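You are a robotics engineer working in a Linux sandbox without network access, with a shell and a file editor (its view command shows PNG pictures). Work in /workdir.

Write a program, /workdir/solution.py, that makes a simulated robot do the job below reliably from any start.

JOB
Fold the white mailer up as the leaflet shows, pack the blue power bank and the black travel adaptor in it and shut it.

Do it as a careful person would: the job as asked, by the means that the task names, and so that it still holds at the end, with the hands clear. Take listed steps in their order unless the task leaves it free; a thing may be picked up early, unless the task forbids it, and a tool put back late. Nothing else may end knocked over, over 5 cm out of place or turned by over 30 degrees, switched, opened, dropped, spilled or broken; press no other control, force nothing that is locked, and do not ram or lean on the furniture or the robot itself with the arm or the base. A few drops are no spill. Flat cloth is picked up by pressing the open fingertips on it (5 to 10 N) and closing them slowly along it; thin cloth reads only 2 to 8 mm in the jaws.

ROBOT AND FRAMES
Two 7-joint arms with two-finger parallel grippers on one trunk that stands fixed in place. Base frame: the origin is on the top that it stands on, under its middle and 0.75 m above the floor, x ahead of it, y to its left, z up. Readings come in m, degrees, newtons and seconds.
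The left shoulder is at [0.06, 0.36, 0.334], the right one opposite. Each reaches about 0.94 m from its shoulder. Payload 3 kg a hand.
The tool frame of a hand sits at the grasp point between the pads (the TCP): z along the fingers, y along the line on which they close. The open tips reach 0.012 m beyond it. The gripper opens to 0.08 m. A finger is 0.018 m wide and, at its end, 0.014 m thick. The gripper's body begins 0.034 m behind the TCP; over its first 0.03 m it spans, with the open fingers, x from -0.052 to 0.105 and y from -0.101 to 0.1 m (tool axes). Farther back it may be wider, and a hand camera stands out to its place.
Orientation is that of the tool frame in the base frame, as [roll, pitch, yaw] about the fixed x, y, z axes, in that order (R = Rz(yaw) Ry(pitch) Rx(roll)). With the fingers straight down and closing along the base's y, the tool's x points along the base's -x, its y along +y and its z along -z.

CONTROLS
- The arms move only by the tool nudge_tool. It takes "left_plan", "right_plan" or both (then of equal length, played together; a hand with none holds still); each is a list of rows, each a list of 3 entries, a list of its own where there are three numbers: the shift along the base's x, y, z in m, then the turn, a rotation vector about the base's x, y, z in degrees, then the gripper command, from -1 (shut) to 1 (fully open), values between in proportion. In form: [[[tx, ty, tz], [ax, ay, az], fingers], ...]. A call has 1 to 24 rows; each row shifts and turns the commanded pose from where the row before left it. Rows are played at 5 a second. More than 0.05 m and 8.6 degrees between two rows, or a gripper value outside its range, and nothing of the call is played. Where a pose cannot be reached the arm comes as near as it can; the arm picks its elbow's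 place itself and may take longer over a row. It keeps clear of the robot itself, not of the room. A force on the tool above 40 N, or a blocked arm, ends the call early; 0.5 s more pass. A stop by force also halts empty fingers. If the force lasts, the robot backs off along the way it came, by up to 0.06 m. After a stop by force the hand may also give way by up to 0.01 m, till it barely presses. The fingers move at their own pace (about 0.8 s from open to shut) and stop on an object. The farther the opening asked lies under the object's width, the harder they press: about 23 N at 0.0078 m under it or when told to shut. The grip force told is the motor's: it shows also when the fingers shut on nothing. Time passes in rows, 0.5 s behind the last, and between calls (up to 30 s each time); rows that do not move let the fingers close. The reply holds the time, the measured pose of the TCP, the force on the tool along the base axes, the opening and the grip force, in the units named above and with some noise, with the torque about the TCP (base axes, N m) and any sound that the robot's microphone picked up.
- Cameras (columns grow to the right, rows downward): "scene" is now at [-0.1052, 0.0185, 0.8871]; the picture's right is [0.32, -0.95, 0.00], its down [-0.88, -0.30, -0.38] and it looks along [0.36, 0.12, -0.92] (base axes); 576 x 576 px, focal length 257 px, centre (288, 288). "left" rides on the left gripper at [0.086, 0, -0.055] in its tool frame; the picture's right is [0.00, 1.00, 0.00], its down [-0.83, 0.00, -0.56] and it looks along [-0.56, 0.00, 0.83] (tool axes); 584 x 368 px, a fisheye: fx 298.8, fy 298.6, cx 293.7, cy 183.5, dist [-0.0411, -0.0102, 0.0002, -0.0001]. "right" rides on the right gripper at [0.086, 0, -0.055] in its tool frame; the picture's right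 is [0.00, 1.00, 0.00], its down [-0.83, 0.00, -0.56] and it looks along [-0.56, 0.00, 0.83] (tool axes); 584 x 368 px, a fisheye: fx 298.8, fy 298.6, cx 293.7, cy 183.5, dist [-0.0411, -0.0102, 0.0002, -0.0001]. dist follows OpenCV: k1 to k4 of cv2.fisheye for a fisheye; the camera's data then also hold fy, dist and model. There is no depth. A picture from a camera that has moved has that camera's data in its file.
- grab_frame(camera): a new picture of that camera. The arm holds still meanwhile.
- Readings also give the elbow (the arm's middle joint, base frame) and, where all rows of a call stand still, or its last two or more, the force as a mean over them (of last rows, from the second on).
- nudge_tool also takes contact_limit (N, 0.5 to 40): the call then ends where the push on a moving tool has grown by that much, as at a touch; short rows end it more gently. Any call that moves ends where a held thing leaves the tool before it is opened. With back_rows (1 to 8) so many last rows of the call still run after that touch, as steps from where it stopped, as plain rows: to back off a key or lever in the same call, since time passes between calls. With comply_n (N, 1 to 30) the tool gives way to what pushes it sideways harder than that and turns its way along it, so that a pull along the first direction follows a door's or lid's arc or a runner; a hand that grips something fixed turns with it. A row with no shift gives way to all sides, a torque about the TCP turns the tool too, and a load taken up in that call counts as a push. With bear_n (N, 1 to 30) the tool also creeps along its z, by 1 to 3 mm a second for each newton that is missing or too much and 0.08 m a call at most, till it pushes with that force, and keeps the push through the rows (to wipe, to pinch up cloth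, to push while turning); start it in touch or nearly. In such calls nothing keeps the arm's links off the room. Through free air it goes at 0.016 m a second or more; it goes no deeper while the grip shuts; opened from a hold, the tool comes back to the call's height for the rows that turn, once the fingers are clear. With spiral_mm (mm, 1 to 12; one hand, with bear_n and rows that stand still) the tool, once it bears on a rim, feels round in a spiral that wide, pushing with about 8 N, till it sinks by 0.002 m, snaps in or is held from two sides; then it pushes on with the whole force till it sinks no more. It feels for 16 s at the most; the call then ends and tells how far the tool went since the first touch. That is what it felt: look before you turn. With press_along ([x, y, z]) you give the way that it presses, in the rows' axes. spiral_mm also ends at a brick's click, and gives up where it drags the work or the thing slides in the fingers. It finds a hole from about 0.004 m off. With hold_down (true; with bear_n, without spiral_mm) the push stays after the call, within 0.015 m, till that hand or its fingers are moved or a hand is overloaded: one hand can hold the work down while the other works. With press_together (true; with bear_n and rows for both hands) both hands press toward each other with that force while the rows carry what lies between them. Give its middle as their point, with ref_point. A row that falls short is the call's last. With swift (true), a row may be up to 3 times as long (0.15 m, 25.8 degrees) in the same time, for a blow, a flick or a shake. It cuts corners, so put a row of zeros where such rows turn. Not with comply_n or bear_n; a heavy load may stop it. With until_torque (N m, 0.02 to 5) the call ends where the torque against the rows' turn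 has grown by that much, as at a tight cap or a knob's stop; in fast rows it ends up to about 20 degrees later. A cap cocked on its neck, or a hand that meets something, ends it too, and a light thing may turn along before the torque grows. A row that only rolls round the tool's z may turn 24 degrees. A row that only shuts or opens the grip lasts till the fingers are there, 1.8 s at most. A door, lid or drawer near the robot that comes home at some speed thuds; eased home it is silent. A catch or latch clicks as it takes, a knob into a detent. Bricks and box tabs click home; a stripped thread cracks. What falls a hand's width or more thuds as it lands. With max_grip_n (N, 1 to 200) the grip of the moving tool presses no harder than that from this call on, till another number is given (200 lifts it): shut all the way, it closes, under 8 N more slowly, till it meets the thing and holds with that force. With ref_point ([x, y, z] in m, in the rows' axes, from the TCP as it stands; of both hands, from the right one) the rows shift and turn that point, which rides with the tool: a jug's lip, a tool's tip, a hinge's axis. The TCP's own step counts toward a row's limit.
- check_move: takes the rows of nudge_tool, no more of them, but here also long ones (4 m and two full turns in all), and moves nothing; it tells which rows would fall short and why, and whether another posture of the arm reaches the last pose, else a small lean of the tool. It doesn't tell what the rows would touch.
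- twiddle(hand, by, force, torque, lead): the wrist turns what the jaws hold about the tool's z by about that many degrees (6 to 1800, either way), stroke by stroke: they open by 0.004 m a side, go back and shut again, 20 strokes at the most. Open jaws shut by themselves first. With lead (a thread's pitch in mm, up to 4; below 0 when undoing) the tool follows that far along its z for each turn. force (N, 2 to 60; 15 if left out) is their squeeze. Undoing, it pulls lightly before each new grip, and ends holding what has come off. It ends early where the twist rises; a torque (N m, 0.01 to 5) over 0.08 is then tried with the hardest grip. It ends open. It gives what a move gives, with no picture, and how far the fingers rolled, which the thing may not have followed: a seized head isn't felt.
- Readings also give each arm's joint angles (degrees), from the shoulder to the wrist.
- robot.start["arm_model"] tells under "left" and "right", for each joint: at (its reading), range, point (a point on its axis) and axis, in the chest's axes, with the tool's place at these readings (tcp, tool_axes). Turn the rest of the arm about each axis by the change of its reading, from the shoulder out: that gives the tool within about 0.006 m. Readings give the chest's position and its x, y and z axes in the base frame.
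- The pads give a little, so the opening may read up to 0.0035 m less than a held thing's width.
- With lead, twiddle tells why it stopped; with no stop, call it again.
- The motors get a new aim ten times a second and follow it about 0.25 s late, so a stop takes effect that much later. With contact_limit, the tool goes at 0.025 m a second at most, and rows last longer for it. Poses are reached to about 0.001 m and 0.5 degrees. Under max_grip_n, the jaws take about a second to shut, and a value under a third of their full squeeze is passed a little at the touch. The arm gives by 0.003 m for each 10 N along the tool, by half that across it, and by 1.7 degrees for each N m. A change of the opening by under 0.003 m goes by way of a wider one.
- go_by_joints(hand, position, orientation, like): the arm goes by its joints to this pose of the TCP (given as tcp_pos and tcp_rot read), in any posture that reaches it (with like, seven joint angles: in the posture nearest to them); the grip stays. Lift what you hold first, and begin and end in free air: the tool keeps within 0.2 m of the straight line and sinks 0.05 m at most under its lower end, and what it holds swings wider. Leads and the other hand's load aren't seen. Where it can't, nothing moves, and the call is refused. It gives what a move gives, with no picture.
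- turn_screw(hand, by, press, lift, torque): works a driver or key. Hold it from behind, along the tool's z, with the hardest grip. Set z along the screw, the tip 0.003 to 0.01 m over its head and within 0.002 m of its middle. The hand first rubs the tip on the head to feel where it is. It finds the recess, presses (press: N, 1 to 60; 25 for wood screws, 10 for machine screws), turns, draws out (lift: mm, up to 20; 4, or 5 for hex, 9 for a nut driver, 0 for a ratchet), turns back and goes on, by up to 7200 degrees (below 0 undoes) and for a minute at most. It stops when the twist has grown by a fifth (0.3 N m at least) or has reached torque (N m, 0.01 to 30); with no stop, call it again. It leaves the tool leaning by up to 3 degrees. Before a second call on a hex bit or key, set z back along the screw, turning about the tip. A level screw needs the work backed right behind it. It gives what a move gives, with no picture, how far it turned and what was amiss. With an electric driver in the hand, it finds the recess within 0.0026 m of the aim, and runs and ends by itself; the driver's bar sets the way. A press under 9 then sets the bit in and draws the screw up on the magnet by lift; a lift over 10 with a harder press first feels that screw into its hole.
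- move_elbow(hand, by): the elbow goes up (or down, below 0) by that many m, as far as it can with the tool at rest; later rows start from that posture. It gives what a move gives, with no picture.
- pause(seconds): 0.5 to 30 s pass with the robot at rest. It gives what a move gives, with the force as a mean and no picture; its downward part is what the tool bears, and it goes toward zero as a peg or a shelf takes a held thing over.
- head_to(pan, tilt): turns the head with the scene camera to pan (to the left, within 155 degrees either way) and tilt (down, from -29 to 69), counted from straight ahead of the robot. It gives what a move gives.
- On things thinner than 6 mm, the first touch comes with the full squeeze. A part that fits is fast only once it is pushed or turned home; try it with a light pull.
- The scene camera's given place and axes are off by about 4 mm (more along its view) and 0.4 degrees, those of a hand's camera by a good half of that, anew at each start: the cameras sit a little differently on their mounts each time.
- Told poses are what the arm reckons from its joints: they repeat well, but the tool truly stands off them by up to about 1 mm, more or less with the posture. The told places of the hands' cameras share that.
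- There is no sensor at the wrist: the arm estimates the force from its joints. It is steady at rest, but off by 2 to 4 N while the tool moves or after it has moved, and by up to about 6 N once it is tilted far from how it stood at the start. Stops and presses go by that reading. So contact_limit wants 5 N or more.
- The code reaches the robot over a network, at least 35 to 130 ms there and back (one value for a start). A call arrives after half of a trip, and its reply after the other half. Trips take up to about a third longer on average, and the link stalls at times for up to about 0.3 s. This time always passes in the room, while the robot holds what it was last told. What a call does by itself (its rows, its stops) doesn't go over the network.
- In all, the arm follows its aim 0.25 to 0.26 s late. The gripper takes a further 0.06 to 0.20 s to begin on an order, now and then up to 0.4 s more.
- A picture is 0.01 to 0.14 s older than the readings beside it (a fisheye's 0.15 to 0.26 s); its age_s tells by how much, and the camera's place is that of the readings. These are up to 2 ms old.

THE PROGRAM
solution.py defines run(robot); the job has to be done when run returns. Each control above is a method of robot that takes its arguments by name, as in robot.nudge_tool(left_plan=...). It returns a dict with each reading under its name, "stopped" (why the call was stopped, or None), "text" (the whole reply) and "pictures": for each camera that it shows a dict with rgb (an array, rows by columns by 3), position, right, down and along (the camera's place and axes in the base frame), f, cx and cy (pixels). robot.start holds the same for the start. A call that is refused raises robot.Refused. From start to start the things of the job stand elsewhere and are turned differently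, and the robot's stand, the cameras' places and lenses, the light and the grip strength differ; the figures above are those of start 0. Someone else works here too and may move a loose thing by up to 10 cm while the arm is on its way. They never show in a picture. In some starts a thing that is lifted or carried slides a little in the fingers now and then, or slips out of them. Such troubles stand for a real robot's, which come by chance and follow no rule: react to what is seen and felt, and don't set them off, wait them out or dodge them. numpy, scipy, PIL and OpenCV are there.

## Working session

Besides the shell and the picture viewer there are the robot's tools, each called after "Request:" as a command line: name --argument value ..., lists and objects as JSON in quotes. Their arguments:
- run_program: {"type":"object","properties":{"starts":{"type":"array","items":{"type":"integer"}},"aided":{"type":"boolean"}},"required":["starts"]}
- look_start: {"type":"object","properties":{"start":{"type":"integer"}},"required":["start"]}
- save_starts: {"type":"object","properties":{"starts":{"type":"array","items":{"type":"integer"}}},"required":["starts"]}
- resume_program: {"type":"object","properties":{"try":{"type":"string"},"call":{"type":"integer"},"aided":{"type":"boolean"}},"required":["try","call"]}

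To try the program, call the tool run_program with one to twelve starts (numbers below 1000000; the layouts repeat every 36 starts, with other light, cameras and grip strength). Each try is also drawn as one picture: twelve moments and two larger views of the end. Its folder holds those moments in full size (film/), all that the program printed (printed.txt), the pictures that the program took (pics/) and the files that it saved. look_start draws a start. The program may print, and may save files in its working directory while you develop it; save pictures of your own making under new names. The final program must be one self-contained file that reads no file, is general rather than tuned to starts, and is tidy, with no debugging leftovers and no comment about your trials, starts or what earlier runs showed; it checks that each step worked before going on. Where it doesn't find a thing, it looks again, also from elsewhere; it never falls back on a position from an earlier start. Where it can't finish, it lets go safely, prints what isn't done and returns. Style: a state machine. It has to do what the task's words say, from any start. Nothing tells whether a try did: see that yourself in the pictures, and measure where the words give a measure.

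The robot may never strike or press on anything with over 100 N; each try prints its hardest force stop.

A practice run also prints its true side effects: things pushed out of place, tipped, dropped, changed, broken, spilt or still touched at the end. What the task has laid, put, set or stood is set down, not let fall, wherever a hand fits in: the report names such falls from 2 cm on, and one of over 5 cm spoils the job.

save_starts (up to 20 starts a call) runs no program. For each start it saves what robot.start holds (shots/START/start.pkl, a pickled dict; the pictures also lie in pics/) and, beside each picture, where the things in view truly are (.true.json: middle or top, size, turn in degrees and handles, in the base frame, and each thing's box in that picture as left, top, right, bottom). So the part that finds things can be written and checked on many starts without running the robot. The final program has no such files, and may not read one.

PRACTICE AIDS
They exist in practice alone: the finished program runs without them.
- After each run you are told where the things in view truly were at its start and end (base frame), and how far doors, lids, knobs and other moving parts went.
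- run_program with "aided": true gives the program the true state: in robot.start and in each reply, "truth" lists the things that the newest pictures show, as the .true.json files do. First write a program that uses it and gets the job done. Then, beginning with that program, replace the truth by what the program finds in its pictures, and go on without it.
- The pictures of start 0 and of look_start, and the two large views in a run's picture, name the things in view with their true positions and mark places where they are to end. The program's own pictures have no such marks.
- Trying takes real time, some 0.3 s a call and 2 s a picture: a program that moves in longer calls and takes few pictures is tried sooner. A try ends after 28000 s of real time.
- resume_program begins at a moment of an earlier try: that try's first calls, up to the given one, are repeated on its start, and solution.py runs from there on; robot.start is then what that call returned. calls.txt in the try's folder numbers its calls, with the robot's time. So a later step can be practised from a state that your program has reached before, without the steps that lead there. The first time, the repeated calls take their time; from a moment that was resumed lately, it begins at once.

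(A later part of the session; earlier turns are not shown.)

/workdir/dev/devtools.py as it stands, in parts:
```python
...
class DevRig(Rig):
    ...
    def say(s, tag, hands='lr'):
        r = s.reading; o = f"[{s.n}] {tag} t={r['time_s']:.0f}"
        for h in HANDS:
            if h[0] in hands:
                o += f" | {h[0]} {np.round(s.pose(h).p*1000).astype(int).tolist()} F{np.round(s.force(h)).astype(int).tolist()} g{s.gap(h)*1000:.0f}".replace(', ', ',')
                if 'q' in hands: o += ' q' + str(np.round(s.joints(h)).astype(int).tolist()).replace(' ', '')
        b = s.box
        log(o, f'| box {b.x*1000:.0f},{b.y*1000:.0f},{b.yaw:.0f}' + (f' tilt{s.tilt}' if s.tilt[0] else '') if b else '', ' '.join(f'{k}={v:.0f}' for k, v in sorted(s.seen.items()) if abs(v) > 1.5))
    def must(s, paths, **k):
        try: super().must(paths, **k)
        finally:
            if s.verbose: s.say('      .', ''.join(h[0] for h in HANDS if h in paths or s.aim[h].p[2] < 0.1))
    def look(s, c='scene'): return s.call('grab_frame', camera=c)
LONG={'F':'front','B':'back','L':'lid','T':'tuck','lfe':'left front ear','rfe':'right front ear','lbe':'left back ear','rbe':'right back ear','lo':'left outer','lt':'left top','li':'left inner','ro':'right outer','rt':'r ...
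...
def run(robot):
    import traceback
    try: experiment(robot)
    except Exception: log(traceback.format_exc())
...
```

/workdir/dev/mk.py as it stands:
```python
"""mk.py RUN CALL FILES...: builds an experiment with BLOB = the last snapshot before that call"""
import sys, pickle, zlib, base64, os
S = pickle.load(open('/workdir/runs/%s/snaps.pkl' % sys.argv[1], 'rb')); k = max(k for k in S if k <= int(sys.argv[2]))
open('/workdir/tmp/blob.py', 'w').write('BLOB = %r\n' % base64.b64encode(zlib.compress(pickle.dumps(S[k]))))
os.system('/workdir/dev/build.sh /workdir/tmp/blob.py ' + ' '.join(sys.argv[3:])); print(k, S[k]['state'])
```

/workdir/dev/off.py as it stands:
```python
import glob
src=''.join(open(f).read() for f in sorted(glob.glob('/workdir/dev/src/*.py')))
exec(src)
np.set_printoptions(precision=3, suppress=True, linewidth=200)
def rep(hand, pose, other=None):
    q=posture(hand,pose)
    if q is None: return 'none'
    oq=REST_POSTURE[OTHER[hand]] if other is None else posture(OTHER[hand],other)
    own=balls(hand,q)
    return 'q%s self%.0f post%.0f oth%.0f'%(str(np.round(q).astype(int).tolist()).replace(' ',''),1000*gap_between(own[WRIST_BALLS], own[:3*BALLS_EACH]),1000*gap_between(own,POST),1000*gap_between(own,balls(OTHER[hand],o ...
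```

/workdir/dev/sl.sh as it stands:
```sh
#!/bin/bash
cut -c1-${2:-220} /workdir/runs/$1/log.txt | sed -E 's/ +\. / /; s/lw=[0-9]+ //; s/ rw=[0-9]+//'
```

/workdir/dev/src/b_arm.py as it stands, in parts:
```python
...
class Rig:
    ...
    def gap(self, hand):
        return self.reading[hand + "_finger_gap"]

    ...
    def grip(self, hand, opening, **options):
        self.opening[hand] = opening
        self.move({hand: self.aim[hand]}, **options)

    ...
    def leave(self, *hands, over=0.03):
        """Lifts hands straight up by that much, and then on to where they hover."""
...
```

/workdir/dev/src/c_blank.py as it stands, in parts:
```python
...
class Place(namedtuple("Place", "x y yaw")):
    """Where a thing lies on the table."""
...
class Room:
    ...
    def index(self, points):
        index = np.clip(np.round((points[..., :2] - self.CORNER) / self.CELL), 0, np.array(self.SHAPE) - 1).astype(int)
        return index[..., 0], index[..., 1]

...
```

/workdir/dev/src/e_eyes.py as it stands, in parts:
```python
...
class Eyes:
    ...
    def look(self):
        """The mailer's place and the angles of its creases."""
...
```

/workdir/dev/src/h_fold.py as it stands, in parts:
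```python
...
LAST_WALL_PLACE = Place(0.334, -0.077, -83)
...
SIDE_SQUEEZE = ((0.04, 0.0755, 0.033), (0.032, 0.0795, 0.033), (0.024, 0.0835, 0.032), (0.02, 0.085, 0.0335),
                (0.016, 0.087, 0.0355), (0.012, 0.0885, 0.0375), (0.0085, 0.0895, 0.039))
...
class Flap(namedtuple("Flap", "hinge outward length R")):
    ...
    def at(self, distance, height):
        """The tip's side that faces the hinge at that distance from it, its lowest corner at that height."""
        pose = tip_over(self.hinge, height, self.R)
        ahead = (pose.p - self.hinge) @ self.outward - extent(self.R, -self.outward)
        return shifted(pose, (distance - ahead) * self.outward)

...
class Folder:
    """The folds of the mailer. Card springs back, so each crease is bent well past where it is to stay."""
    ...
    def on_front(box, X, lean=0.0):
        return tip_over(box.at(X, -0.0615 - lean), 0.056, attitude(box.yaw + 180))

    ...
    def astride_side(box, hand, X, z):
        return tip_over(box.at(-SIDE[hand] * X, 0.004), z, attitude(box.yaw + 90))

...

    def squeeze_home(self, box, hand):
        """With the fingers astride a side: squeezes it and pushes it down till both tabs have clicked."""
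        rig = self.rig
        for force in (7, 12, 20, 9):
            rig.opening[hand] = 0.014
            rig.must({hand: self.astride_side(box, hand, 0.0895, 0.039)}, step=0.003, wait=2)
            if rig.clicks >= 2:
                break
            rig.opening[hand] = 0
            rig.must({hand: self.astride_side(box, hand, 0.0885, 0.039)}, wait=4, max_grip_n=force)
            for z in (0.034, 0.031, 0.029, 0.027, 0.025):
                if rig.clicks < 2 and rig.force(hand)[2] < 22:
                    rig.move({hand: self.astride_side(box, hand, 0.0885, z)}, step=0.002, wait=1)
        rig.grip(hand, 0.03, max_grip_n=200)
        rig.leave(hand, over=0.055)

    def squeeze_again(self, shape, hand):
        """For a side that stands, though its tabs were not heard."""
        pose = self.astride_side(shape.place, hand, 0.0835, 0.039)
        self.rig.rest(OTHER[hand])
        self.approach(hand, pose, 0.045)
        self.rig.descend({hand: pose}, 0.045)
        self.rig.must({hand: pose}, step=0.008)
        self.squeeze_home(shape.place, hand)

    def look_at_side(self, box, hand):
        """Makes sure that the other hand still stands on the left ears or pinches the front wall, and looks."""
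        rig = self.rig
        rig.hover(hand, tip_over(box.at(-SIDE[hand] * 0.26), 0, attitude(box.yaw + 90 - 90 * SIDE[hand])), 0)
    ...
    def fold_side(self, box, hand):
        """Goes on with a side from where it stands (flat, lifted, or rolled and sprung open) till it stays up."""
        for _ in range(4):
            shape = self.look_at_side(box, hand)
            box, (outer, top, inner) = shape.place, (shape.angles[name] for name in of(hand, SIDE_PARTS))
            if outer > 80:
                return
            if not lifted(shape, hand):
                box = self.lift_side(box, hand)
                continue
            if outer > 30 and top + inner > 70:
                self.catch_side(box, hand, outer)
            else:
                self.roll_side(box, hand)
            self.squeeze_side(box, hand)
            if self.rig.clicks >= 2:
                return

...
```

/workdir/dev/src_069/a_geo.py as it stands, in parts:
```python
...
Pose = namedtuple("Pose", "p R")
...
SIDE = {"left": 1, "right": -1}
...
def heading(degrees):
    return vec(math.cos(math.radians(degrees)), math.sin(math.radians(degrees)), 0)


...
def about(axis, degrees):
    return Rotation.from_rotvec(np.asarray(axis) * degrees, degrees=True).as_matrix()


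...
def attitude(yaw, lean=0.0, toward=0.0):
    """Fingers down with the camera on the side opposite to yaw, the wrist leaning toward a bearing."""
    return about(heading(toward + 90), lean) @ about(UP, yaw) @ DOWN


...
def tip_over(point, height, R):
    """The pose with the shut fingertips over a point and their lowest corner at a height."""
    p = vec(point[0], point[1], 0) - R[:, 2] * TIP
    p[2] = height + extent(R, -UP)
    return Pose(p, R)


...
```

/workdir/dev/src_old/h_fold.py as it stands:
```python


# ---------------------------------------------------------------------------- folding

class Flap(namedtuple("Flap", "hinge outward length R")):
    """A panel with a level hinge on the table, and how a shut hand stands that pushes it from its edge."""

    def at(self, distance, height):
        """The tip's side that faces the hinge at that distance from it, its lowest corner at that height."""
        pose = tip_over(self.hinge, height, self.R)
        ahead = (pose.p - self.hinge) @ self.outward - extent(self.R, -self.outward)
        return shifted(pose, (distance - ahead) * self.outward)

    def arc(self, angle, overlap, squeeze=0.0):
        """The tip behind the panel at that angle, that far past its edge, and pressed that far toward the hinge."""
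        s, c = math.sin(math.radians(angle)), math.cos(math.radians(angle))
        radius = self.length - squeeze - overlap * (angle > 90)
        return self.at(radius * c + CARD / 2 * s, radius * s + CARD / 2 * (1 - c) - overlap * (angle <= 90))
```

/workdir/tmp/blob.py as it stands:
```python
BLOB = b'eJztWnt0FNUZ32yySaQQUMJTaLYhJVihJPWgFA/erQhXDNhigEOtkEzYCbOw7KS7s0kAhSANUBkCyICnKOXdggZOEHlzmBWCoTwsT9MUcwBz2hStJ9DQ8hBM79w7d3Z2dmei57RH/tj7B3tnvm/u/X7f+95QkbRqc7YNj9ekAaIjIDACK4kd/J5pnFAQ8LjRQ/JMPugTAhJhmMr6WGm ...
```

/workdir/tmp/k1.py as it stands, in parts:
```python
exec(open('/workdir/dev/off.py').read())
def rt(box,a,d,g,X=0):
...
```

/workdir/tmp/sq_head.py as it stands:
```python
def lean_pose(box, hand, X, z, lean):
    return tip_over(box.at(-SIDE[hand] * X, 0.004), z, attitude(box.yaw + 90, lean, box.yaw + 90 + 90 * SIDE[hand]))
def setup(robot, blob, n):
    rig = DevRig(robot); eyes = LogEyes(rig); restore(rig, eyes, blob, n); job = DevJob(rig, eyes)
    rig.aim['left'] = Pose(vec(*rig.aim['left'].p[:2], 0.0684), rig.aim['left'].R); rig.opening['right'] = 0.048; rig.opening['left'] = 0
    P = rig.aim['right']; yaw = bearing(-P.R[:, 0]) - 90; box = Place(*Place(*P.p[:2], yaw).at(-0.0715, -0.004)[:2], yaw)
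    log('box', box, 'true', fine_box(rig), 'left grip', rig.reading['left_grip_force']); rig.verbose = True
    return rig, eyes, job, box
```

```bash
cd /workdir; dev/sl.sh 079_start89
```

```text
box Place(x=np.float64(0.29838502091705105), y=np.float64(0.07585747029364148), yaw=-87.5) true Place(x=np.float64(0.29719999999999996), y=np.float64(0.07500000000000001), yaw=-87.43679618081379) left grip 18.6
[461] t=854 | l [295,166,72] F[-1,0,16] g0 | r [305,5,46] F[2,1,0] g48 | box 297,75,-87 B=90 F=90 lbe=88 lfe=88 rbe=90 rfe=90 ri=37 ro=90 rt=99
[462] t=856 | l [295,166,72] F[-2,-1,15] g0 | r [306,1,46] F[0,1,2] g40 | box 297,76,-88 B=91 F=90 lbe=89 lfe=90 rbe=90 rfe=90 ri=45 ro=90 rt=99
[463] t=857 | l [295,166,72] F[-1,-1,15] g0 | r [305,-2,46] F[0,3,-1] g31 | box 297,76,-88 B=91 F=90 lbe=89 lfe=90 rbe=90 rfe=90 ri=54 ro=90 rt=99
   [464] nudge_tool stopped in row 4 (right hand): the held thing left the tool; the commanded pose is now the measured one 
[466] t=862 | l [296,164,72] F[-2,-2,17] g0 | r [306,-6,44] F[-2,2,2] g24 | box 297,76,-88 B=91 F=90 lbe=90 lfe=91 rbe=90 rfe=90 ri=62 ro=90 rt=99
[467] t=863 | l [296,164,72] F[-2,-2,17] g0 | r [306,-7,46] F[0,4,-1] g22 | box 297,76,-88 B=91 F=90 lbe=90 lfe=91 rbe=90 rfe=90 ri=65 ro=89 rt=97
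[468] t=864 | l [296,164,72] F[-1,-2,17] g0 | r [306,-9,48] F[0,6,-2] g20 | box 298,75,-88 tilt(1, 0.002) B=91 F=90 lbe=89 lfe=90 rbe=90 rfe=90 ri=75 ro=89 rt=90
[469] t=866 | l [296,164,72] F[-1,-1,18] g0 | r [306,-12,50] F[-1,4,-1] g17 | box 298,74,-88 tilt(1, 0.003) B=91 F=90 lbe=89 lfe=89 rbe=90 rfe=90 ri=89 ro=89 rt=80
[470] t=868 | l [296,164,72] F[-2,-1,17] g0 | r [306,-14,51] F[0,-1,-1] g13 | box 298,74,-88 tilt(1, 0.003) B=91 F=90 lbe=88 lfe=89 rbe=90 rfe=90 ri=103 ro=90 rt=71
[471] t=870 | l [296,164,72] F[-1,-1,16] g0 | r [306,-14,50] F[0,-5,-1] g9 | box 298,75,-88 tilt(1, 0.003) B=91 F=90 lbe=89 lfe=90 rbe=90 rfe=90 ri=109 ro=90 rt=71
lean 0 grip 24.2 gap 0.0091
[472] t=871 | l [296,165,72] F[-1,-1,16] g0 | r [306,-14,52] F[0,-4,-2] g9 | box 298,75,-88 tilt(1, 0.003) B=91 F=90 lbe=89 lfe=90 rbe=90 rfe=90 ri=108 ro=90 rt=72
lean -2 grip 24.1 gap 0.0091
[473] t=872 | l [296,165,72] F[-1,-1,16] g0 | r [306,-14,52] F[0,-2,2] g9 | box 298,75,-88 tilt(1, 0.003) B=91 F=90 lbe=89 lfe=90 rbe=90 rfe=90 ri=106 ro=90 rt=74
lean -4 grip 24.2 gap 0.0092
[474] t=874 | l [296,165,72] F[-1,-1,16] g0 | r [306,-14,52] F[1,-5,3] g10 | box 298,75,-88 tilt(1, 0.003) B=91 F=90 lbe=89 lfe=90 rbe=90 rfe=90 ri=103 ro=90 rt=77
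lean -6 grip 24.1 gap 0.0098
   [475] nudge_tool  heard: click, click
[475] t=875 | l [296,165,72] F[-1,-1,16] g0 | r [306,-13,52] F[0,-6,2] g10 | box 298,75,-88 tilt(1, 0.003) B=91 F=90 lbe=89 lfe=90 rbe=90 rfe=90 ri=101 ro=90 rt=80
lean -8 grip 24.5 gap 0.0104
[476] t=876 | l [296,165,72] F[-1,-1,15] g0 | r [306,-13,52] F[1,-1,0] g9 | box 298,75,-88 tilt(1, 0.003) B=91 F=90 lbe=89 lfe=90 rbe=90 rfe=90 ri=101 ro=90 rt=80
lean -4 grip 23.7 gap 0.0094
[477] t=877 | l [296,165,72] F[-2,-1,16] g0 | r [306,-14,51] F[1,-4,-1] g9 | box 298,75,-88 tilt(1, 0.003) B=91 F=90 lbe=89 lfe=90 rbe=90 rfe=90 ri=101 ro=90 rt=80
lean 0 grip 23.6 gap 0.0092
[478] t=879 | l [296,164,72] F[-1,-1,15] g0 | r [306,-13,52] F[0,1,-1] g14 | box 298,75,-88 B=91 F=90 lbe=89 lfe=90 rbe=90 rfe=90 ri=100 ro=90 rt=80
[480] t=882 | l [296,165,72] F[1,0,15] g0 | r [306,-13,200] F[1,0,-2] g30 | box 298,75,-88 B=91 F=91 L=-79 lbe=88 lfe=89 ri=100 ro=90 rt=80
[481] end t=882 | l [296,165,72] F[1,0,15] g0 | r [306,-13,200] F[1,0,-2] g30 | box 298,75,-88 B=91 F=91 L=-79 lbe=88 lfe=89 ri=100 ro=90 rt=80
```

```bash
cd /workdir; cat > tmp/lean.py <<'EOF'
exec(open('/workdir/dev/off.py').read())
for hand,box in (('right',Place(0.298,0.075,-88)),('right',Place(0.29,0.09,-93)),('right',Place(0.29,0.06,-86)),('left',LAST_WALL_PLACE)):
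    other=tip_over(box.at(-0.094,0.002),0.06,attitude(box.yaw+18)) if hand=='right' else Folder.on_front(box,0.07)
    for lean in (6,0,-4,-8,-11):
        p=Folder.astride_side(box,hand,0.0895,0.039); P=Pose(p.p,attitude(box.yaw+90,lean,box.yaw+90+90*SIDE[hand]))
        print(hand,lean,rep(hand,P,other))
EOF
python3 tmp/lean.py
```

```text
right 6 q[42,17,11,153,5,6,46] self200 post119 oth44
right 0 q[55,16,0,150,0,13,53] self211 post118 oth38
right -4 q[59,17,-4,149,-4,18,57] self218 post118 oth35
right -8 q[61,17,-6,146,-8,23,61] self228 post117 oth33
right -11 q[63,18,-7,145,-10,27,63] self235 post117 oth32
right 6 q[48,17,9,153,4,5,55] self202 post102 oth44
right 0 q[58,17,0,150,0,13,61] self213 post102 oth38
right -4 q[61,17,-3,148,-3,19,64] self221 post103 oth35
right -8 q[63,18,-5,145,-6,24,67] self231 post103 oth33
right -11 q[64,18,-5,144,-8,28,69] self239 post103 oth32
right 6 q[40,16,13,156,5,5,43] self189 post118 oth44
right 0 q[54,15,0,153,0,12,50] self199 post117 oth38
right -4 q[59,15,-4,151,-5,17,55] self207 post115 oth35
right -8 q[62,16,-7,149,-9,22,59] self217 post114 oth33
right -11 q[63,16,-8,148,-11,25,62] self224 post114 oth32
left 6 q[43,18,9,151,4,6,54] self204 post139 oth25
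left 0 q[52,18,0,148,0,14,59] self221 post140 oth19
left -4 q[56,18,-3,146,-3,20,63] self228 post140 oth16
left -8 q[58,19,-5,143,-6,25,66] self235 post141 oth13
left -11 q[59,19,-5,141,-7,29,68] self241 post141 oth12
```

```bash
cd /workdir; python3 - <<'EOF'
p='dev/src/h_fold.py'; s=open(p).read()
old=s[s.index('    def squeeze_home'):s.index('    def squeeze_again')]
new='''    def squeeze_home(self, box, hand):
        """Squeezes a side and rocks the hand till both tabs have clicked.

        Leaning out, the inner finger lifts the tabs over the bottom; leaning in, it draws them down into their slots.
        """
        rig, upright = self.rig, self.astride_side(box, hand, 0.0895, 0.039)

        def lean(degrees):
            R = about(heading(box.yaw + 90), -SIDE[hand] * degrees) @ upright.R
            rig.move({hand: Pose(upright.p, R)}, step=0.003, wait=2)

        for _ in range(3):
            rig.opening[hand] = 0
            lean(0)
            if rig.clicks < 2 and rig.gap(hand) > 0.0108:
                for degrees in (3, 6, 8, 4, 0):
                    lean(degrees)
            for degrees in (-3, -6, -8, -10):
                if rig.clicks < 2:
                    lean(degrees)
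            rig.grip(hand, rig.gap(hand) + 0.004)
            lean(0)
            if rig.clicks >= 2:
                break
        rig.grip(hand, 0.03)
        rig.leave(hand, over=0.055)

'''
s=s.replace(old,new); open(p,'w').write(s)
EOF
cat > tmp/sq_c.py <<'EOF'
def experiment(robot):
    rig, eyes, job, box = setup(robot, BLOB, 460); f = job.folder; hand = 'right'
    rig.must({hand: f.astride_side(box, hand, 0.0715, 0.033)}, step=0.005, max_grip_n=7)
    rig.clicks = 0
    for rig.opening[hand], X, z in SIDE_SQUEEZE:
        rig.must({hand: f.astride_side(box, hand, X, z)}, step=0.002, wait=1 if rig.opening[hand] > 0.022 else 2)
    rig.grip(hand, 0.012, max_grip_n=10)
    m = rig.move
    def move(paths, **k):
        r = m(paths, **k); rig.say('lean %.0f gap %.1f grip %.0f' % (math.degrees(math.asin(rig.aim[hand].R[:, 2] @ heading(box.yaw))), 1000 * rig.gap(hand), rig.reading['right_grip_force']), 'r'); return r
    rig.move = move
    f.squeeze_home(box, hand); rig.look(); rig.say('end')
EOF
python3 dev/mk.py 077_start89 460 tmp/sq_head.py tmp/sq_c.py
```

```text
420 right_side
```

Request:
resume_program --try "077_start89" --call 460 --aided true

```text
start 89: the program ran to its end; ended at 921 s after 48 calls; force stops 0; side effects: post box left front ear is still touched; post box left back ear is still touched; picture: runs/080_start89/film.png
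truly, at the start (base frame, m): white mailer middle [0.185, 0.176, 0.002], turned 80.0 degrees; blue power bank middle [0.2, -0.174, 0.011], turned 21.0 degrees; white mailer inside top [0.181, 0.177, 0.003], turned 80.0 degrees; black travel adaptor middle [0.27, 0.541, 0.013], turned -163.0 degrees; white mailer right inner wall middle [0.22, 0.382, 0.002], turned to 0.0 degrees (shut 90.0, open 0.0); white mailer right front ear middle [0.3, 0.276, 0.002], turned to -0.0 degrees (shut 90.0, open 0.0); white mailer front wall middle [0.281, 0.16, 0.002], turned to 0.0 degrees (shut 90.0, open 0.0); white mailer right wall top middle [0.213, 0.344, 0.002], turned to 0.0 degrees (shut 90.0, open 0.0); white mailer left front ear middle [0.26, 0.044, 0.002], turned to -0.0 degrees (shut 90.0, open 0.0); white mailer right outer wall middle [0.206, 0.305, 0.002], turned to 0.0 degrees (shut 90.0, open 0.0)
truly, at the end (base frame, m): white mailer middle [0.298, 0.07, 0.005], turned -87.0 degrees; white mailer inside top [0.302, 0.071, 0.007], turned -87.0 degrees; black travel adaptor middle [0.27, 0.541, 0.013], turned -163.0 degrees; white mailer left back ear middle [0.327, 0.166, 0.036], turned to 84.0 degrees (shut 90.0, open 0.0); white mailer left front ear middle [0.26, 0.162, 0.036], turned to 85.6 degrees (shut 90.0, open 0.0); white mailer left outer wall middle [0.291, 0.2, 0.002], turned to 2.6 degrees (shut 90.0, open 0.0); white mailer left wall top middle [0.289, 0.24, 0.002], turned to 0.9 degrees (shut 90.0, open 0.0); white mailer back wall middle [0.359, 0.075, 0.042], turned to 90.5 degrees (shut 90.0, open 0.0); white mailer right inner wall middle [0.303, -0.03, 0.085], turned to 49.0 degrees (shut 90.0, open 0.0); white mailer front wall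 middle [0.237, 0.069, 0.041], turned to 90.6 degrees (shut 90.0, open 0.0); white mailer left lid wing middle [0.408, 0.164, 0.113], turned to 86.4 degrees (shut 90.0, open 0.0); white mailer left inner wall middle [0.288, 0.279, 0.003], turned to -0.0 degrees (shut 90.0, open 0.0); white mailer right lid wing middle [0.416, -0.003, 0.12], turned to 86.7 degrees (shut 90.0, open 0.0); white mailer right wall top middle [0.304, -0.065, 0.071], turned to 58.4 degrees (shut 90.0, open 0.0); white mailer lid middle [0.417, 0.079, 0.09], turned to -79.4 degrees (shut 90.0, open 0.0); white mailer right back ear middle [0.336, -0.017, 0.043], turned to 87.9 degrees (shut 90.0, open 0.0)
truly, parts that move: white mailer right inner wall turns from 90 (shut) to 0 (open) degrees: 0 at the start, 0 to 82.3 on the way, 49 at the end; white mailer right front ear turns from 90 (shut) to 0 (open) degrees: -0 at the start, -0 to 90 on the way, 89.5 at the end; white mailer front wall turns from 90 (shut) to 0 (open) degrees: 0 at the start, 0 to 90.7 on the way, 90.6 at the end; white mailer right wall top turns from 90 (shut) to 0 (open) degrees: 0 at the start, 0 to 99.2 on the way, 58.4 at the end; white mailer left front ear turns from 90 (shut) to 0 (open) degrees: -0 at the start, -0 to 88.1 on the way, 85.6 at the end; white mailer right outer wall turns from 90 (shut) to 0 (open) degrees: 0 at the start, 0 to 90.3 on the way, 88.7 at the end; white mailer left back ear turns from 90 (shut) to 0 (open) degrees: 87.8 at the start, 81.7 to 87.8 on the way, 84 at the end; white mailer right back ear turns from 90 (shut) to 0 (open) degrees: 89.6 at the start, 87.9 to 90 on the way, 87.9 at the end
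```

```bash
cd /workdir; dev/sl.sh 080_start89
```

```text
box Place(x=np.float64(0.29838502091705105), y=np.float64(0.07585747029364148), yaw=-87.5) true Place(x=np.float64(0.29719999999999996), y=np.float64(0.07500000000000001), yaw=-87.43679618081379) left grip 18.6
[461] t=854 | l [295,166,72] F[0,0,16] g0 | r [305,5,45] F[2,1,-1] g48 | box 297,75,-87 B=91 F=90 lbe=88 lfe=88 rbe=90 rfe=90 ri=38 ro=90 rt=99
[462] t=855 | l [295,166,72] F[-1,0,15] g0 | r [305,0,46] F[0,2,-1] g39 | box 297,75,-87 B=91 F=90 lbe=88 lfe=88 rbe=90 rfe=90 ri=45 ro=90 rt=99
[463] t=856 | l [295,166,72] F[0,0,15] g0 | r [305,-3,46] F[1,1,-1] g32 | box 297,75,-87 B=91 F=90 lbe=88 lfe=88 rbe=90 rfe=90 ri=52 ro=90 rt=99
[464] t=858 | l [295,166,72] F[0,0,15] g0 | r [305,-7,45] F[0,1,-1] g24 | box 297,75,-87 B=91 F=90 lbe=88 lfe=88 rbe=90 rfe=90 ri=62 ro=90 rt=99
[465] t=859 | l [295,166,72] F[0,0,16] g0 | r [305,-8,46] F[-1,0,-2] g23 | box 297,75,-87 B=91 F=90 lbe=88 lfe=88 rbe=90 rfe=90 ri=63 ro=90 rt=98
[466] t=861 | l [295,166,72] F[0,-1,16] g0 | r [305,-9,48] F[-1,5,-2] g22 | box 297,74,-88 tilt(1, 0.002) B=91 F=90 lbe=87 lfe=88 rbe=90 rfe=90 ri=65 ro=89 rt=98
[467] t=862 | l [296,166,72] F[0,-1,17] g0 | r [305,-10,50] F[-1,6,-2] g22 | box 297,73,-87 tilt(1, 0.003) B=90 F=90 lbe=86 lfe=87 rbe=90 rfe=90 ri=65 ro=89 rt=97
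[468] t=863 | l [296,166,72] F[0,-1,17] g0 | r [305,-11,51] F[0,4,-2] g22 | box 297,72,-88 tilt(2, 0.004) B=90 F=90 lbe=86 lfe=86 lo=2 rbe=90 rfe=90 ri=65 ro=89 rt=97
[470] lean -0 gap 21.6 grip 9 t=866 | r [305,-11,51] F[0,-1,-1] g22 | box 297,72,-88 tilt(1, 0.004) B=90 F=90 lbe=85 lfe=86 lo=2 rbe=90 rfe=90 ri=66 ro=89 rt=97
[471] lean -3 gap 21.0 grip 9 t=868 | r [305,-12,51] F[0,1,-3] g21 | box 297,71,-87 tilt(2, 0.004) B=90 F=90 lbe=85 lfe=86 lo=2 rbe=90 rfe=90 ri=66 ro=89 rt=96
[472] lean -6 gap 20.9 grip 9 t=869 | r [306,-13,51] F[0,-1,-2] g21 | box 297,71,-87 tilt(1, 0.004) B=90 F=90 lbe=85 lfe=86 lo=2 rbe=90 rfe=90 ri=67 ro=89 rt=96
[473] lean -8 gap 20.7 grip 8 t=870 | r [306,-13,52] F[-1,0,-2] g21 | box 297,71,-87 tilt(1, 0.004) B=90 F=90 lbe=85 lfe=86 lo=2 rbe=90 rfe=90 ri=67 ro=89 rt=96
[474] lean -4 gap 20.4 grip 8 t=872 | r [305,-13,52] F[1,0,-1] g20 | box 297,71,-87 tilt(1, 0.003) B=90 F=90 lbe=85 lfe=85 lo=2 rbe=90 rfe=90 ri=67 ro=89 rt=96
[475] lean 0 gap 20.7 grip 9 t=873 | r [305,-12,52] F[-1,3,0] g21 | box 298,71,-87 tilt(1, 0.003) B=90 F=90 lbe=84 lfe=85 lo=2 rbe=90 rfe=90 ri=67 ro=89 rt=96
[476] lean 3 gap 21.4 grip 10 t=874 | r [306,-12,52] F[-1,3,0] g21 | box 298,71,-87 tilt(1, 0.003) B=90 F=90 lbe=84 lfe=85 lo=2 rbe=90 rfe=90 ri=67 ro=89 rt=96
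[477] lean 6 gap 22.4 grip 10 t=875 | r [306,-12,52] F[0,2,1] g22 | box 298,71,-87 tilt(1, 0.003) B=90 F=90 lbe=84 lfe=85 rbe=90 rfe=90 ri=67 ro=89 rt=96
[478] lean 8 gap 23.2 grip 10 t=877 | r [306,-13,52] F[1,3,0] g23 | box 298,71,-87 B=90 F=90 lbe=83 lfe=84 rbe=90 rfe=90 ri=68 ro=89 rt=96
[479] lean 10 gap 23.9 grip 12 t=878 | r [306,-12,52] F[0,2,0] g24 | box 298,71,-87 B=90 F=90 lbe=83 lfe=84 rbe=90 rfe=90 ri=68 ro=89 rt=95
[480] lean 10 gap 27.9 grip 0 t=880 | r [306,-13,52] F[0,1,0] g28 | box 298,71,-87 B=90 F=90 lbe=82 lfe=83 rbe=90 rfe=90 ri=64 ro=89 rt=96
[481] lean 0 gap 27.7 grip 0 t=882 | r [306,-13,52] F[0,0,2] g28 | box 298,71,-87 B=90 F=90 lbe=82 lfe=83 rbe=90 rfe=90 ri=61 ro=89 rt=96
[482] lean 0 gap 20.0 grip 9 t=883 | r [306,-14,52] F[0,-3,2] g20 | box 298,71,-87 B=90 F=90 lbe=82 lfe=83 rbe=90 rfe=90 ri=69 ro=90 rt=94
[483] lean -3 gap 19.3 grip 8 t=885 | r [306,-14,52] F[-1,-4,1] g19 | box 298,71,-87 B=90 F=90 lbe=82 lfe=83 rbe=90 rfe=90 ri=70 ro=90 rt=93
[484] lean -6 gap 18.9 grip 9 t=886 | r [306,-14,53] F[-3,-6,3] g19 | box 298,71,-87 B=91 F=90 lbe=82 lfe=83 rbe=90 rfe=90 ri=74 ro=90 rt=90
[485] lean -8 gap 18.8 grip 9 t=888 | r [306,-15,53] F[0,-8,4] g19 | box 298,71,-87 B=91 F=90 lbe=82 lfe=83 rbe=90 rfe=90 ri=74 ro=90 rt=90
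[486] lean -4 gap 19.0 grip 9 t=889 | r [306,-14,52] F[-1,-4,4] g19 | box 298,71,-87 B=91 F=90 lbe=82 lfe=83 rbe=90 rfe=90 ri=74 ro=90 rt=90
[487] lean 0 gap 19.5 grip 10 t=890 | r [306,-13,52] F[1,-2,1] g20 | box 298,71,-87 B=91 F=90 lbe=82 lfe=83 rbe=90 rfe=90 ri=73 ro=90 rt=90
[488] lean 3 gap 20.2 grip 12 t=891 | r [306,-13,52] F[-2,-1,2] g20 | box 298,71,-87 B=91 F=90 lbe=82 lfe=83 rbe=90 rfe=90 ri=74 ro=90 rt=90
[489] lean 6 gap 21.1 grip 11 t=892 | r [306,-13,53] F[0,-2,4] g21 | box 298,71,-87 B=91 F=90 lbe=82 lfe=83 rbe=90 rfe=90 ri=74 ro=90 rt=89
[490] lean 8 gap 21.8 grip 11 t=894 | r [306,-13,53] F[1,-3,4] g22 | box 298,71,-87 B=91 F=90 lbe=82 lfe=83 rbe=90 rfe=90 ri=75 ro=90 rt=89
[491] lean 10 gap 22.5 grip 10 t=896 | r [306,-13,53] F[-1,-1,5] g22 | box 298,71,-87 B=91 F=91 lbe=82 lfe=83 rbe=90 rfe=90 ri=75 ro=90 rt=89
[492] lean 10 gap 24.5 grip 3 t=898 | r [306,-13,54] F[1,-2,-1] g24 | box 298,71,-87 B=91 F=91 lbe=82 lfe=83 rbe=90 rfe=90 ri=73 ro=89 rt=90
[493] lean 0 gap 27.2 grip 0 t=899 | r [306,-13,52] F[-1,2,-1] g27 | box 298,71,-87 B=91 F=91 lbe=82 lfe=83 rbe=90 rfe=90 ri=68 ro=89 rt=90
[494] lean 0 gap 19.2 grip 9 t=901 | r [306,-14,52] F[0,-2,4] g19 | box 298,71,-87 B=91 F=91 lbe=82 lfe=83 rbe=90 rfe=90 ri=75 ro=90 rt=89
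[495] lean -3 gap 18.1 grip 9 t=902 | r [306,-15,52] F[1,-4,2] g18 | box 298,71,-87 B=91 F=91 lbe=82 lfe=83 rbe=90 rfe=90 ri=79 ro=90 rt=87
[496] lean -6 gap 17.6 grip 8 t=903 | r [306,-15,52] F[-1,-5,3] g18 | box 298,71,-87 B=91 F=91 lbe=82 lfe=83 rbe=90 rfe=90 ri=82 ro=90 rt=84
[497] lean -8 gap 17.6 grip 9 t=905 | r [306,-15,53] F[-1,-6,5] g18 | box 298,71,-87 B=91 F=91 lbe=82 lfe=83 rbe=90 rfe=90 ri=82 ro=90 rt=84
[498] lean -4 gap 17.8 grip 10 t=906 | r [306,-14,52] F[0,-7,3] g18 | box 298,71,-87 B=91 F=91 lbe=82 lfe=83 rbe=90 rfe=90 ri=82 ro=90 rt=84
[499] lean 0 gap 18.3 grip 11 t=907 | r [306,-14,52] F[-1,-6,1] g18 | box 298,71,-87 B=91 F=91 lbe=82 lfe=83 rbe=90 rfe=90 ri=82 ro=90 rt=84
[500] lean 3 gap 19.0 grip 10 t=909 | r [306,-14,52] F[0,-2,1] g19 | box 298,71,-87 B=91 F=91 lbe=82 lfe=83 rbe=90 rfe=90 ri=82 ro=90 rt=84
[501] lean 6 gap 20.2 grip 10 t=911 | r [306,-13,52] F[0,-3,1] g20 | box 298,71,-87 B=91 F=91 lbe=82 lfe=83 rbe=90 rfe=90 ri=82 ro=90 rt=84
[502] lean 8 gap 20.7 grip 12 t=912 | r [306,-13,52] F[-1,-2,2] g21 | box 298,71,-87 B=91 F=91 lbe=82 lfe=83 rbe=90 rfe=90 ri=82 ro=90 rt=84
[503] lean 10 gap 21.4 grip 10 t=914 | r [306,-13,52] F[0,-5,2] g21 | box 298,71,-87 B=91 F=91 lbe=82 lfe=83 rbe=90 rfe=90 ri=82 ro=90 rt=84
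[504] lean 10 gap 26.0 grip 0 t=916 | r [306,-13,53] F[1,2,0] g26 | box 298,71,-87 B=91 F=91 lbe=82 lfe=83 rbe=90 rfe=90 ri=78 ro=89 rt=84
[505] lean 0 gap 26.0 grip 0 t=918 | r [306,-13,52] F[2,1,0] g26 | box 298,71,-87 B=91 F=91 lbe=82 lfe=83 rbe=90 rfe=90 ri=75 ro=89 rt=83
[506] lean 0 gap 30.2 grip 0 t=919 | r [306,-12,52] F[0,1,0] g30 | box 298,71,-87 B=91 F=91 lbe=82 lfe=83 rbe=90 rfe=90 ri=73 ro=89 rt=83
[507] lean 0 gap 30.1 grip 0 t=921 | r [305,-13,200] F[1,0,0] g30 | box 298,70,-87 tilt(2, 0.005) B=90 F=91 L=-79 lbe=84 lfe=86 lo=3 rbe=88 ri=49 rt=58
[507] t=921 | l [296,166,72] F[1,-1,14] g0 | r [305,-13,200] F[1,0,0] g30 | box 298,70,-87 tilt(2, 0.005) B=90 F=91 L=-79 lbe=84 lfe=86 lo=3 rbe=88 ri=49 rt=58
[508] end t=921 | l [296,166,72] F[1,-1,14] g0 | r [305,-13,200] F[1,0,0] g30 | box 298,70,-87 tilt(2, 0.005) B=90 F=91 L=-79 lbe=84 lfe=86 lo=3 rbe=88 ri=49 rt=58
```

```bash
cd /workdir; sed -i 's/        for _ in range(3):\n            rig.opening\[hand\] = 0/X/' dev/src/h_fold.py; python3 - <<'EOF'
p='/workdir/dev/src/h_fold.py'; s=open(p).read()
s=s.replace('''        for _ in range(3):
            rig.opening[hand] = 0
            lean(0)''','''        for _ in range(4):
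            rig.opening[hand] = 0
            lean(0)''')
open(p,'w').write(s)
p='/workdir/dev/devtools.py'; s=open(p).read()
s=s.replace('''    def look(s, c='scene')''','''    def move(s, paths, **k):
        r = super().move(paths, **k)
        if s.verbose and k.get('wait') == 2 and k.get('step') == 0.003:
            h = next(iter(paths)); s.say('      . rock %.0f gap %.1f grip %.0f' % (math.degrees(math.asin(s.aim[h].R[1, 2])) * -SIDE[h], 1000 * s.gap(h), s.reading[h + '_grip_force']), h[0])
        return r
    def look(s, c='scene')''')
open(p,'w').write(s)
EOF
cat > tmp/sq_d.py <<'EOF'
def experiment(robot):
    rig, eyes, job, box = setup(robot, BLOB, 460); f = job.folder; hand = 'right'
    rig.must({hand: f.astride_side(box, hand, 0.0715, 0.033)}, step=0.005, max_grip_n=10)
    rig.clicks = 0
    for rig.opening[hand], X, z in SIDE_SQUEEZE + ((0.0, 0.094, 0.039),):
        rig.must({hand: f.astride_side(box, hand, X, z)}, step=0.002, wait=1 if rig.opening[hand] > 0.022 else 2)
    rig.grip(hand, 0.03, max_grip_n=15); rig.leave(hand, over=0.055); rig.leave('left'); rig.verbose = False
    job.pack = lambda: 'done'
    job.run('right_side'); rig.look(); rig.say('end')
EOF
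python3 dev/mk.py 077_start89 460 tmp/sq_head.py tmp/sq_d.py
```

```text
420 right_side
```

Request:
resume_program --try "077_start89" --call 460 --aided true

```text
start 89: the program ran to its end; ended at 1412 s after 337 calls; force stops 0; side effects: none; picture: runs/081_start89/film.png
truly, at the start (base frame, m): white mailer middle [0.185, 0.176, 0.002], turned 80.0 degrees; blue power bank middle [0.2, -0.174, 0.011], turned 21.0 degrees; white mailer inside top [0.181, 0.177, 0.003], turned 80.0 degrees; black travel adaptor middle [0.27, 0.541, 0.013], turned -163.0 degrees; white mailer right inner wall middle [0.22, 0.382, 0.002], turned to 0.0 degrees (shut 90.0, open 0.0); white mailer right front ear middle [0.3, 0.276, 0.002], turned to -0.0 degrees (shut 90.0, open 0.0); white mailer front wall middle [0.281, 0.16, 0.002], turned to 0.0 degrees (shut 90.0, open 0.0); white mailer right wall top middle [0.213, 0.344, 0.002], turned to 0.0 degrees (shut 90.0, open 0.0); white mailer left front ear middle [0.26, 0.044, 0.002], turned to -0.0 degrees (shut 90.0, open 0.0); white mailer right outer wall middle [0.206, 0.305, 0.002], turned to 0.0 degrees (shut 90.0, open 0.0)
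truly, at the end (base frame, m): white mailer middle [0.28, -0.001, 0.002], turned -90.0 degrees; white mailer inside top [0.284, -0.001, 0.003], turned -90.0 degrees; black travel adaptor middle [0.27, 0.541, 0.013], turned -163.0 degrees; white mailer left lid wing middle [0.404, 0.083, 0.108], turned to 85.8 degrees (shut 90.0, open 0.0); white mailer right lid wing middle [0.405, -0.084, 0.108], turned to 86.2 degrees (shut 90.0, open 0.0); white mailer right wall top middle [0.28, -0.091, 0.075], turned to 80.3 degrees (shut 90.0, open 0.0); white mailer left wall top middle [0.28, 0.089, 0.075], turned to 79.7 degrees (shut 90.0, open 0.0); white mailer right back ear middle [0.317, -0.091, 0.039], turned to 89.5 degrees (shut 90.0, open 0.0); white mailer left back ear middle [0.316, 0.089, 0.039], turned to 89.5 degrees (shut 90.0, open 0.0); white mailer right outer wall middle [0.28, -0.094, 0.038], turned to 89.7 degrees (shut 90.0, open 0.0); white mailer left outer wall middle [0.279, 0.093, 0.038], turned to 89.7 degrees (shut 90.0, open 0.0); white mailer right inner wall middle [0.28, -0.087, 0.04], turned to 99.1 degrees (shut 90.0, open 0.0); white mailer left inner wall middle [0.28, 0.086, 0.04], turned to 99.6 degrees (shut 90.0, open 0.0); white mailer right front ear middle [0.246, -0.091, 0.037], turned to 89.6 degrees (shut 90.0, open 0.0); white mailer tuck flap middle [0.481, 0.0, 0.116], turned to 58.9 degrees (shut 90.0, open 0.0); white mailer lid middle [0.407, -0.001, 0.08], turned to -79.1 degrees (shut 90.0, open 0.0)
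truly, parts that move: white mailer right inner wall turns from 90 (shut) to 0 (open) degrees: 0 at the start, 0 to 110.3 on the way, 99.1 at the end; white mailer right front ear turns from 90 (shut) to 0 (open) degrees: -0 at the start, -0 to 93.2 on the way, 89.6 at the end; white mailer front wall turns from 90 (shut) to 0 (open) degrees: 0 at the start, 0 to 90.8 on the way, 89 at the end; white mailer right wall top turns from 90 (shut) to 0 (open) degrees: 0 at the start, 0 to 99.1 on the way, 80.3 at the end; white mailer left front ear turns from 90 (shut) to 0 (open) degrees: -0 at the start, -0 to 90 on the way, 89.6 at the end; white mailer right outer wall turns from 90 (shut) to 0 (open) degrees: 0 at the start, 0 to 90.3 on the way, 89.7 at the end; white mailer left back ear turns from 90 (shut) to 0 (open) degrees: 87.8 at the start, 68.6 to 90.1 on the way, 89.5 at the end; white mailer right back ear turns from 90 (shut) to 0 (open) degrees: 89.6 at the start, 87.8 to 92.9 on the way, 89.5 at the end
Done.
```

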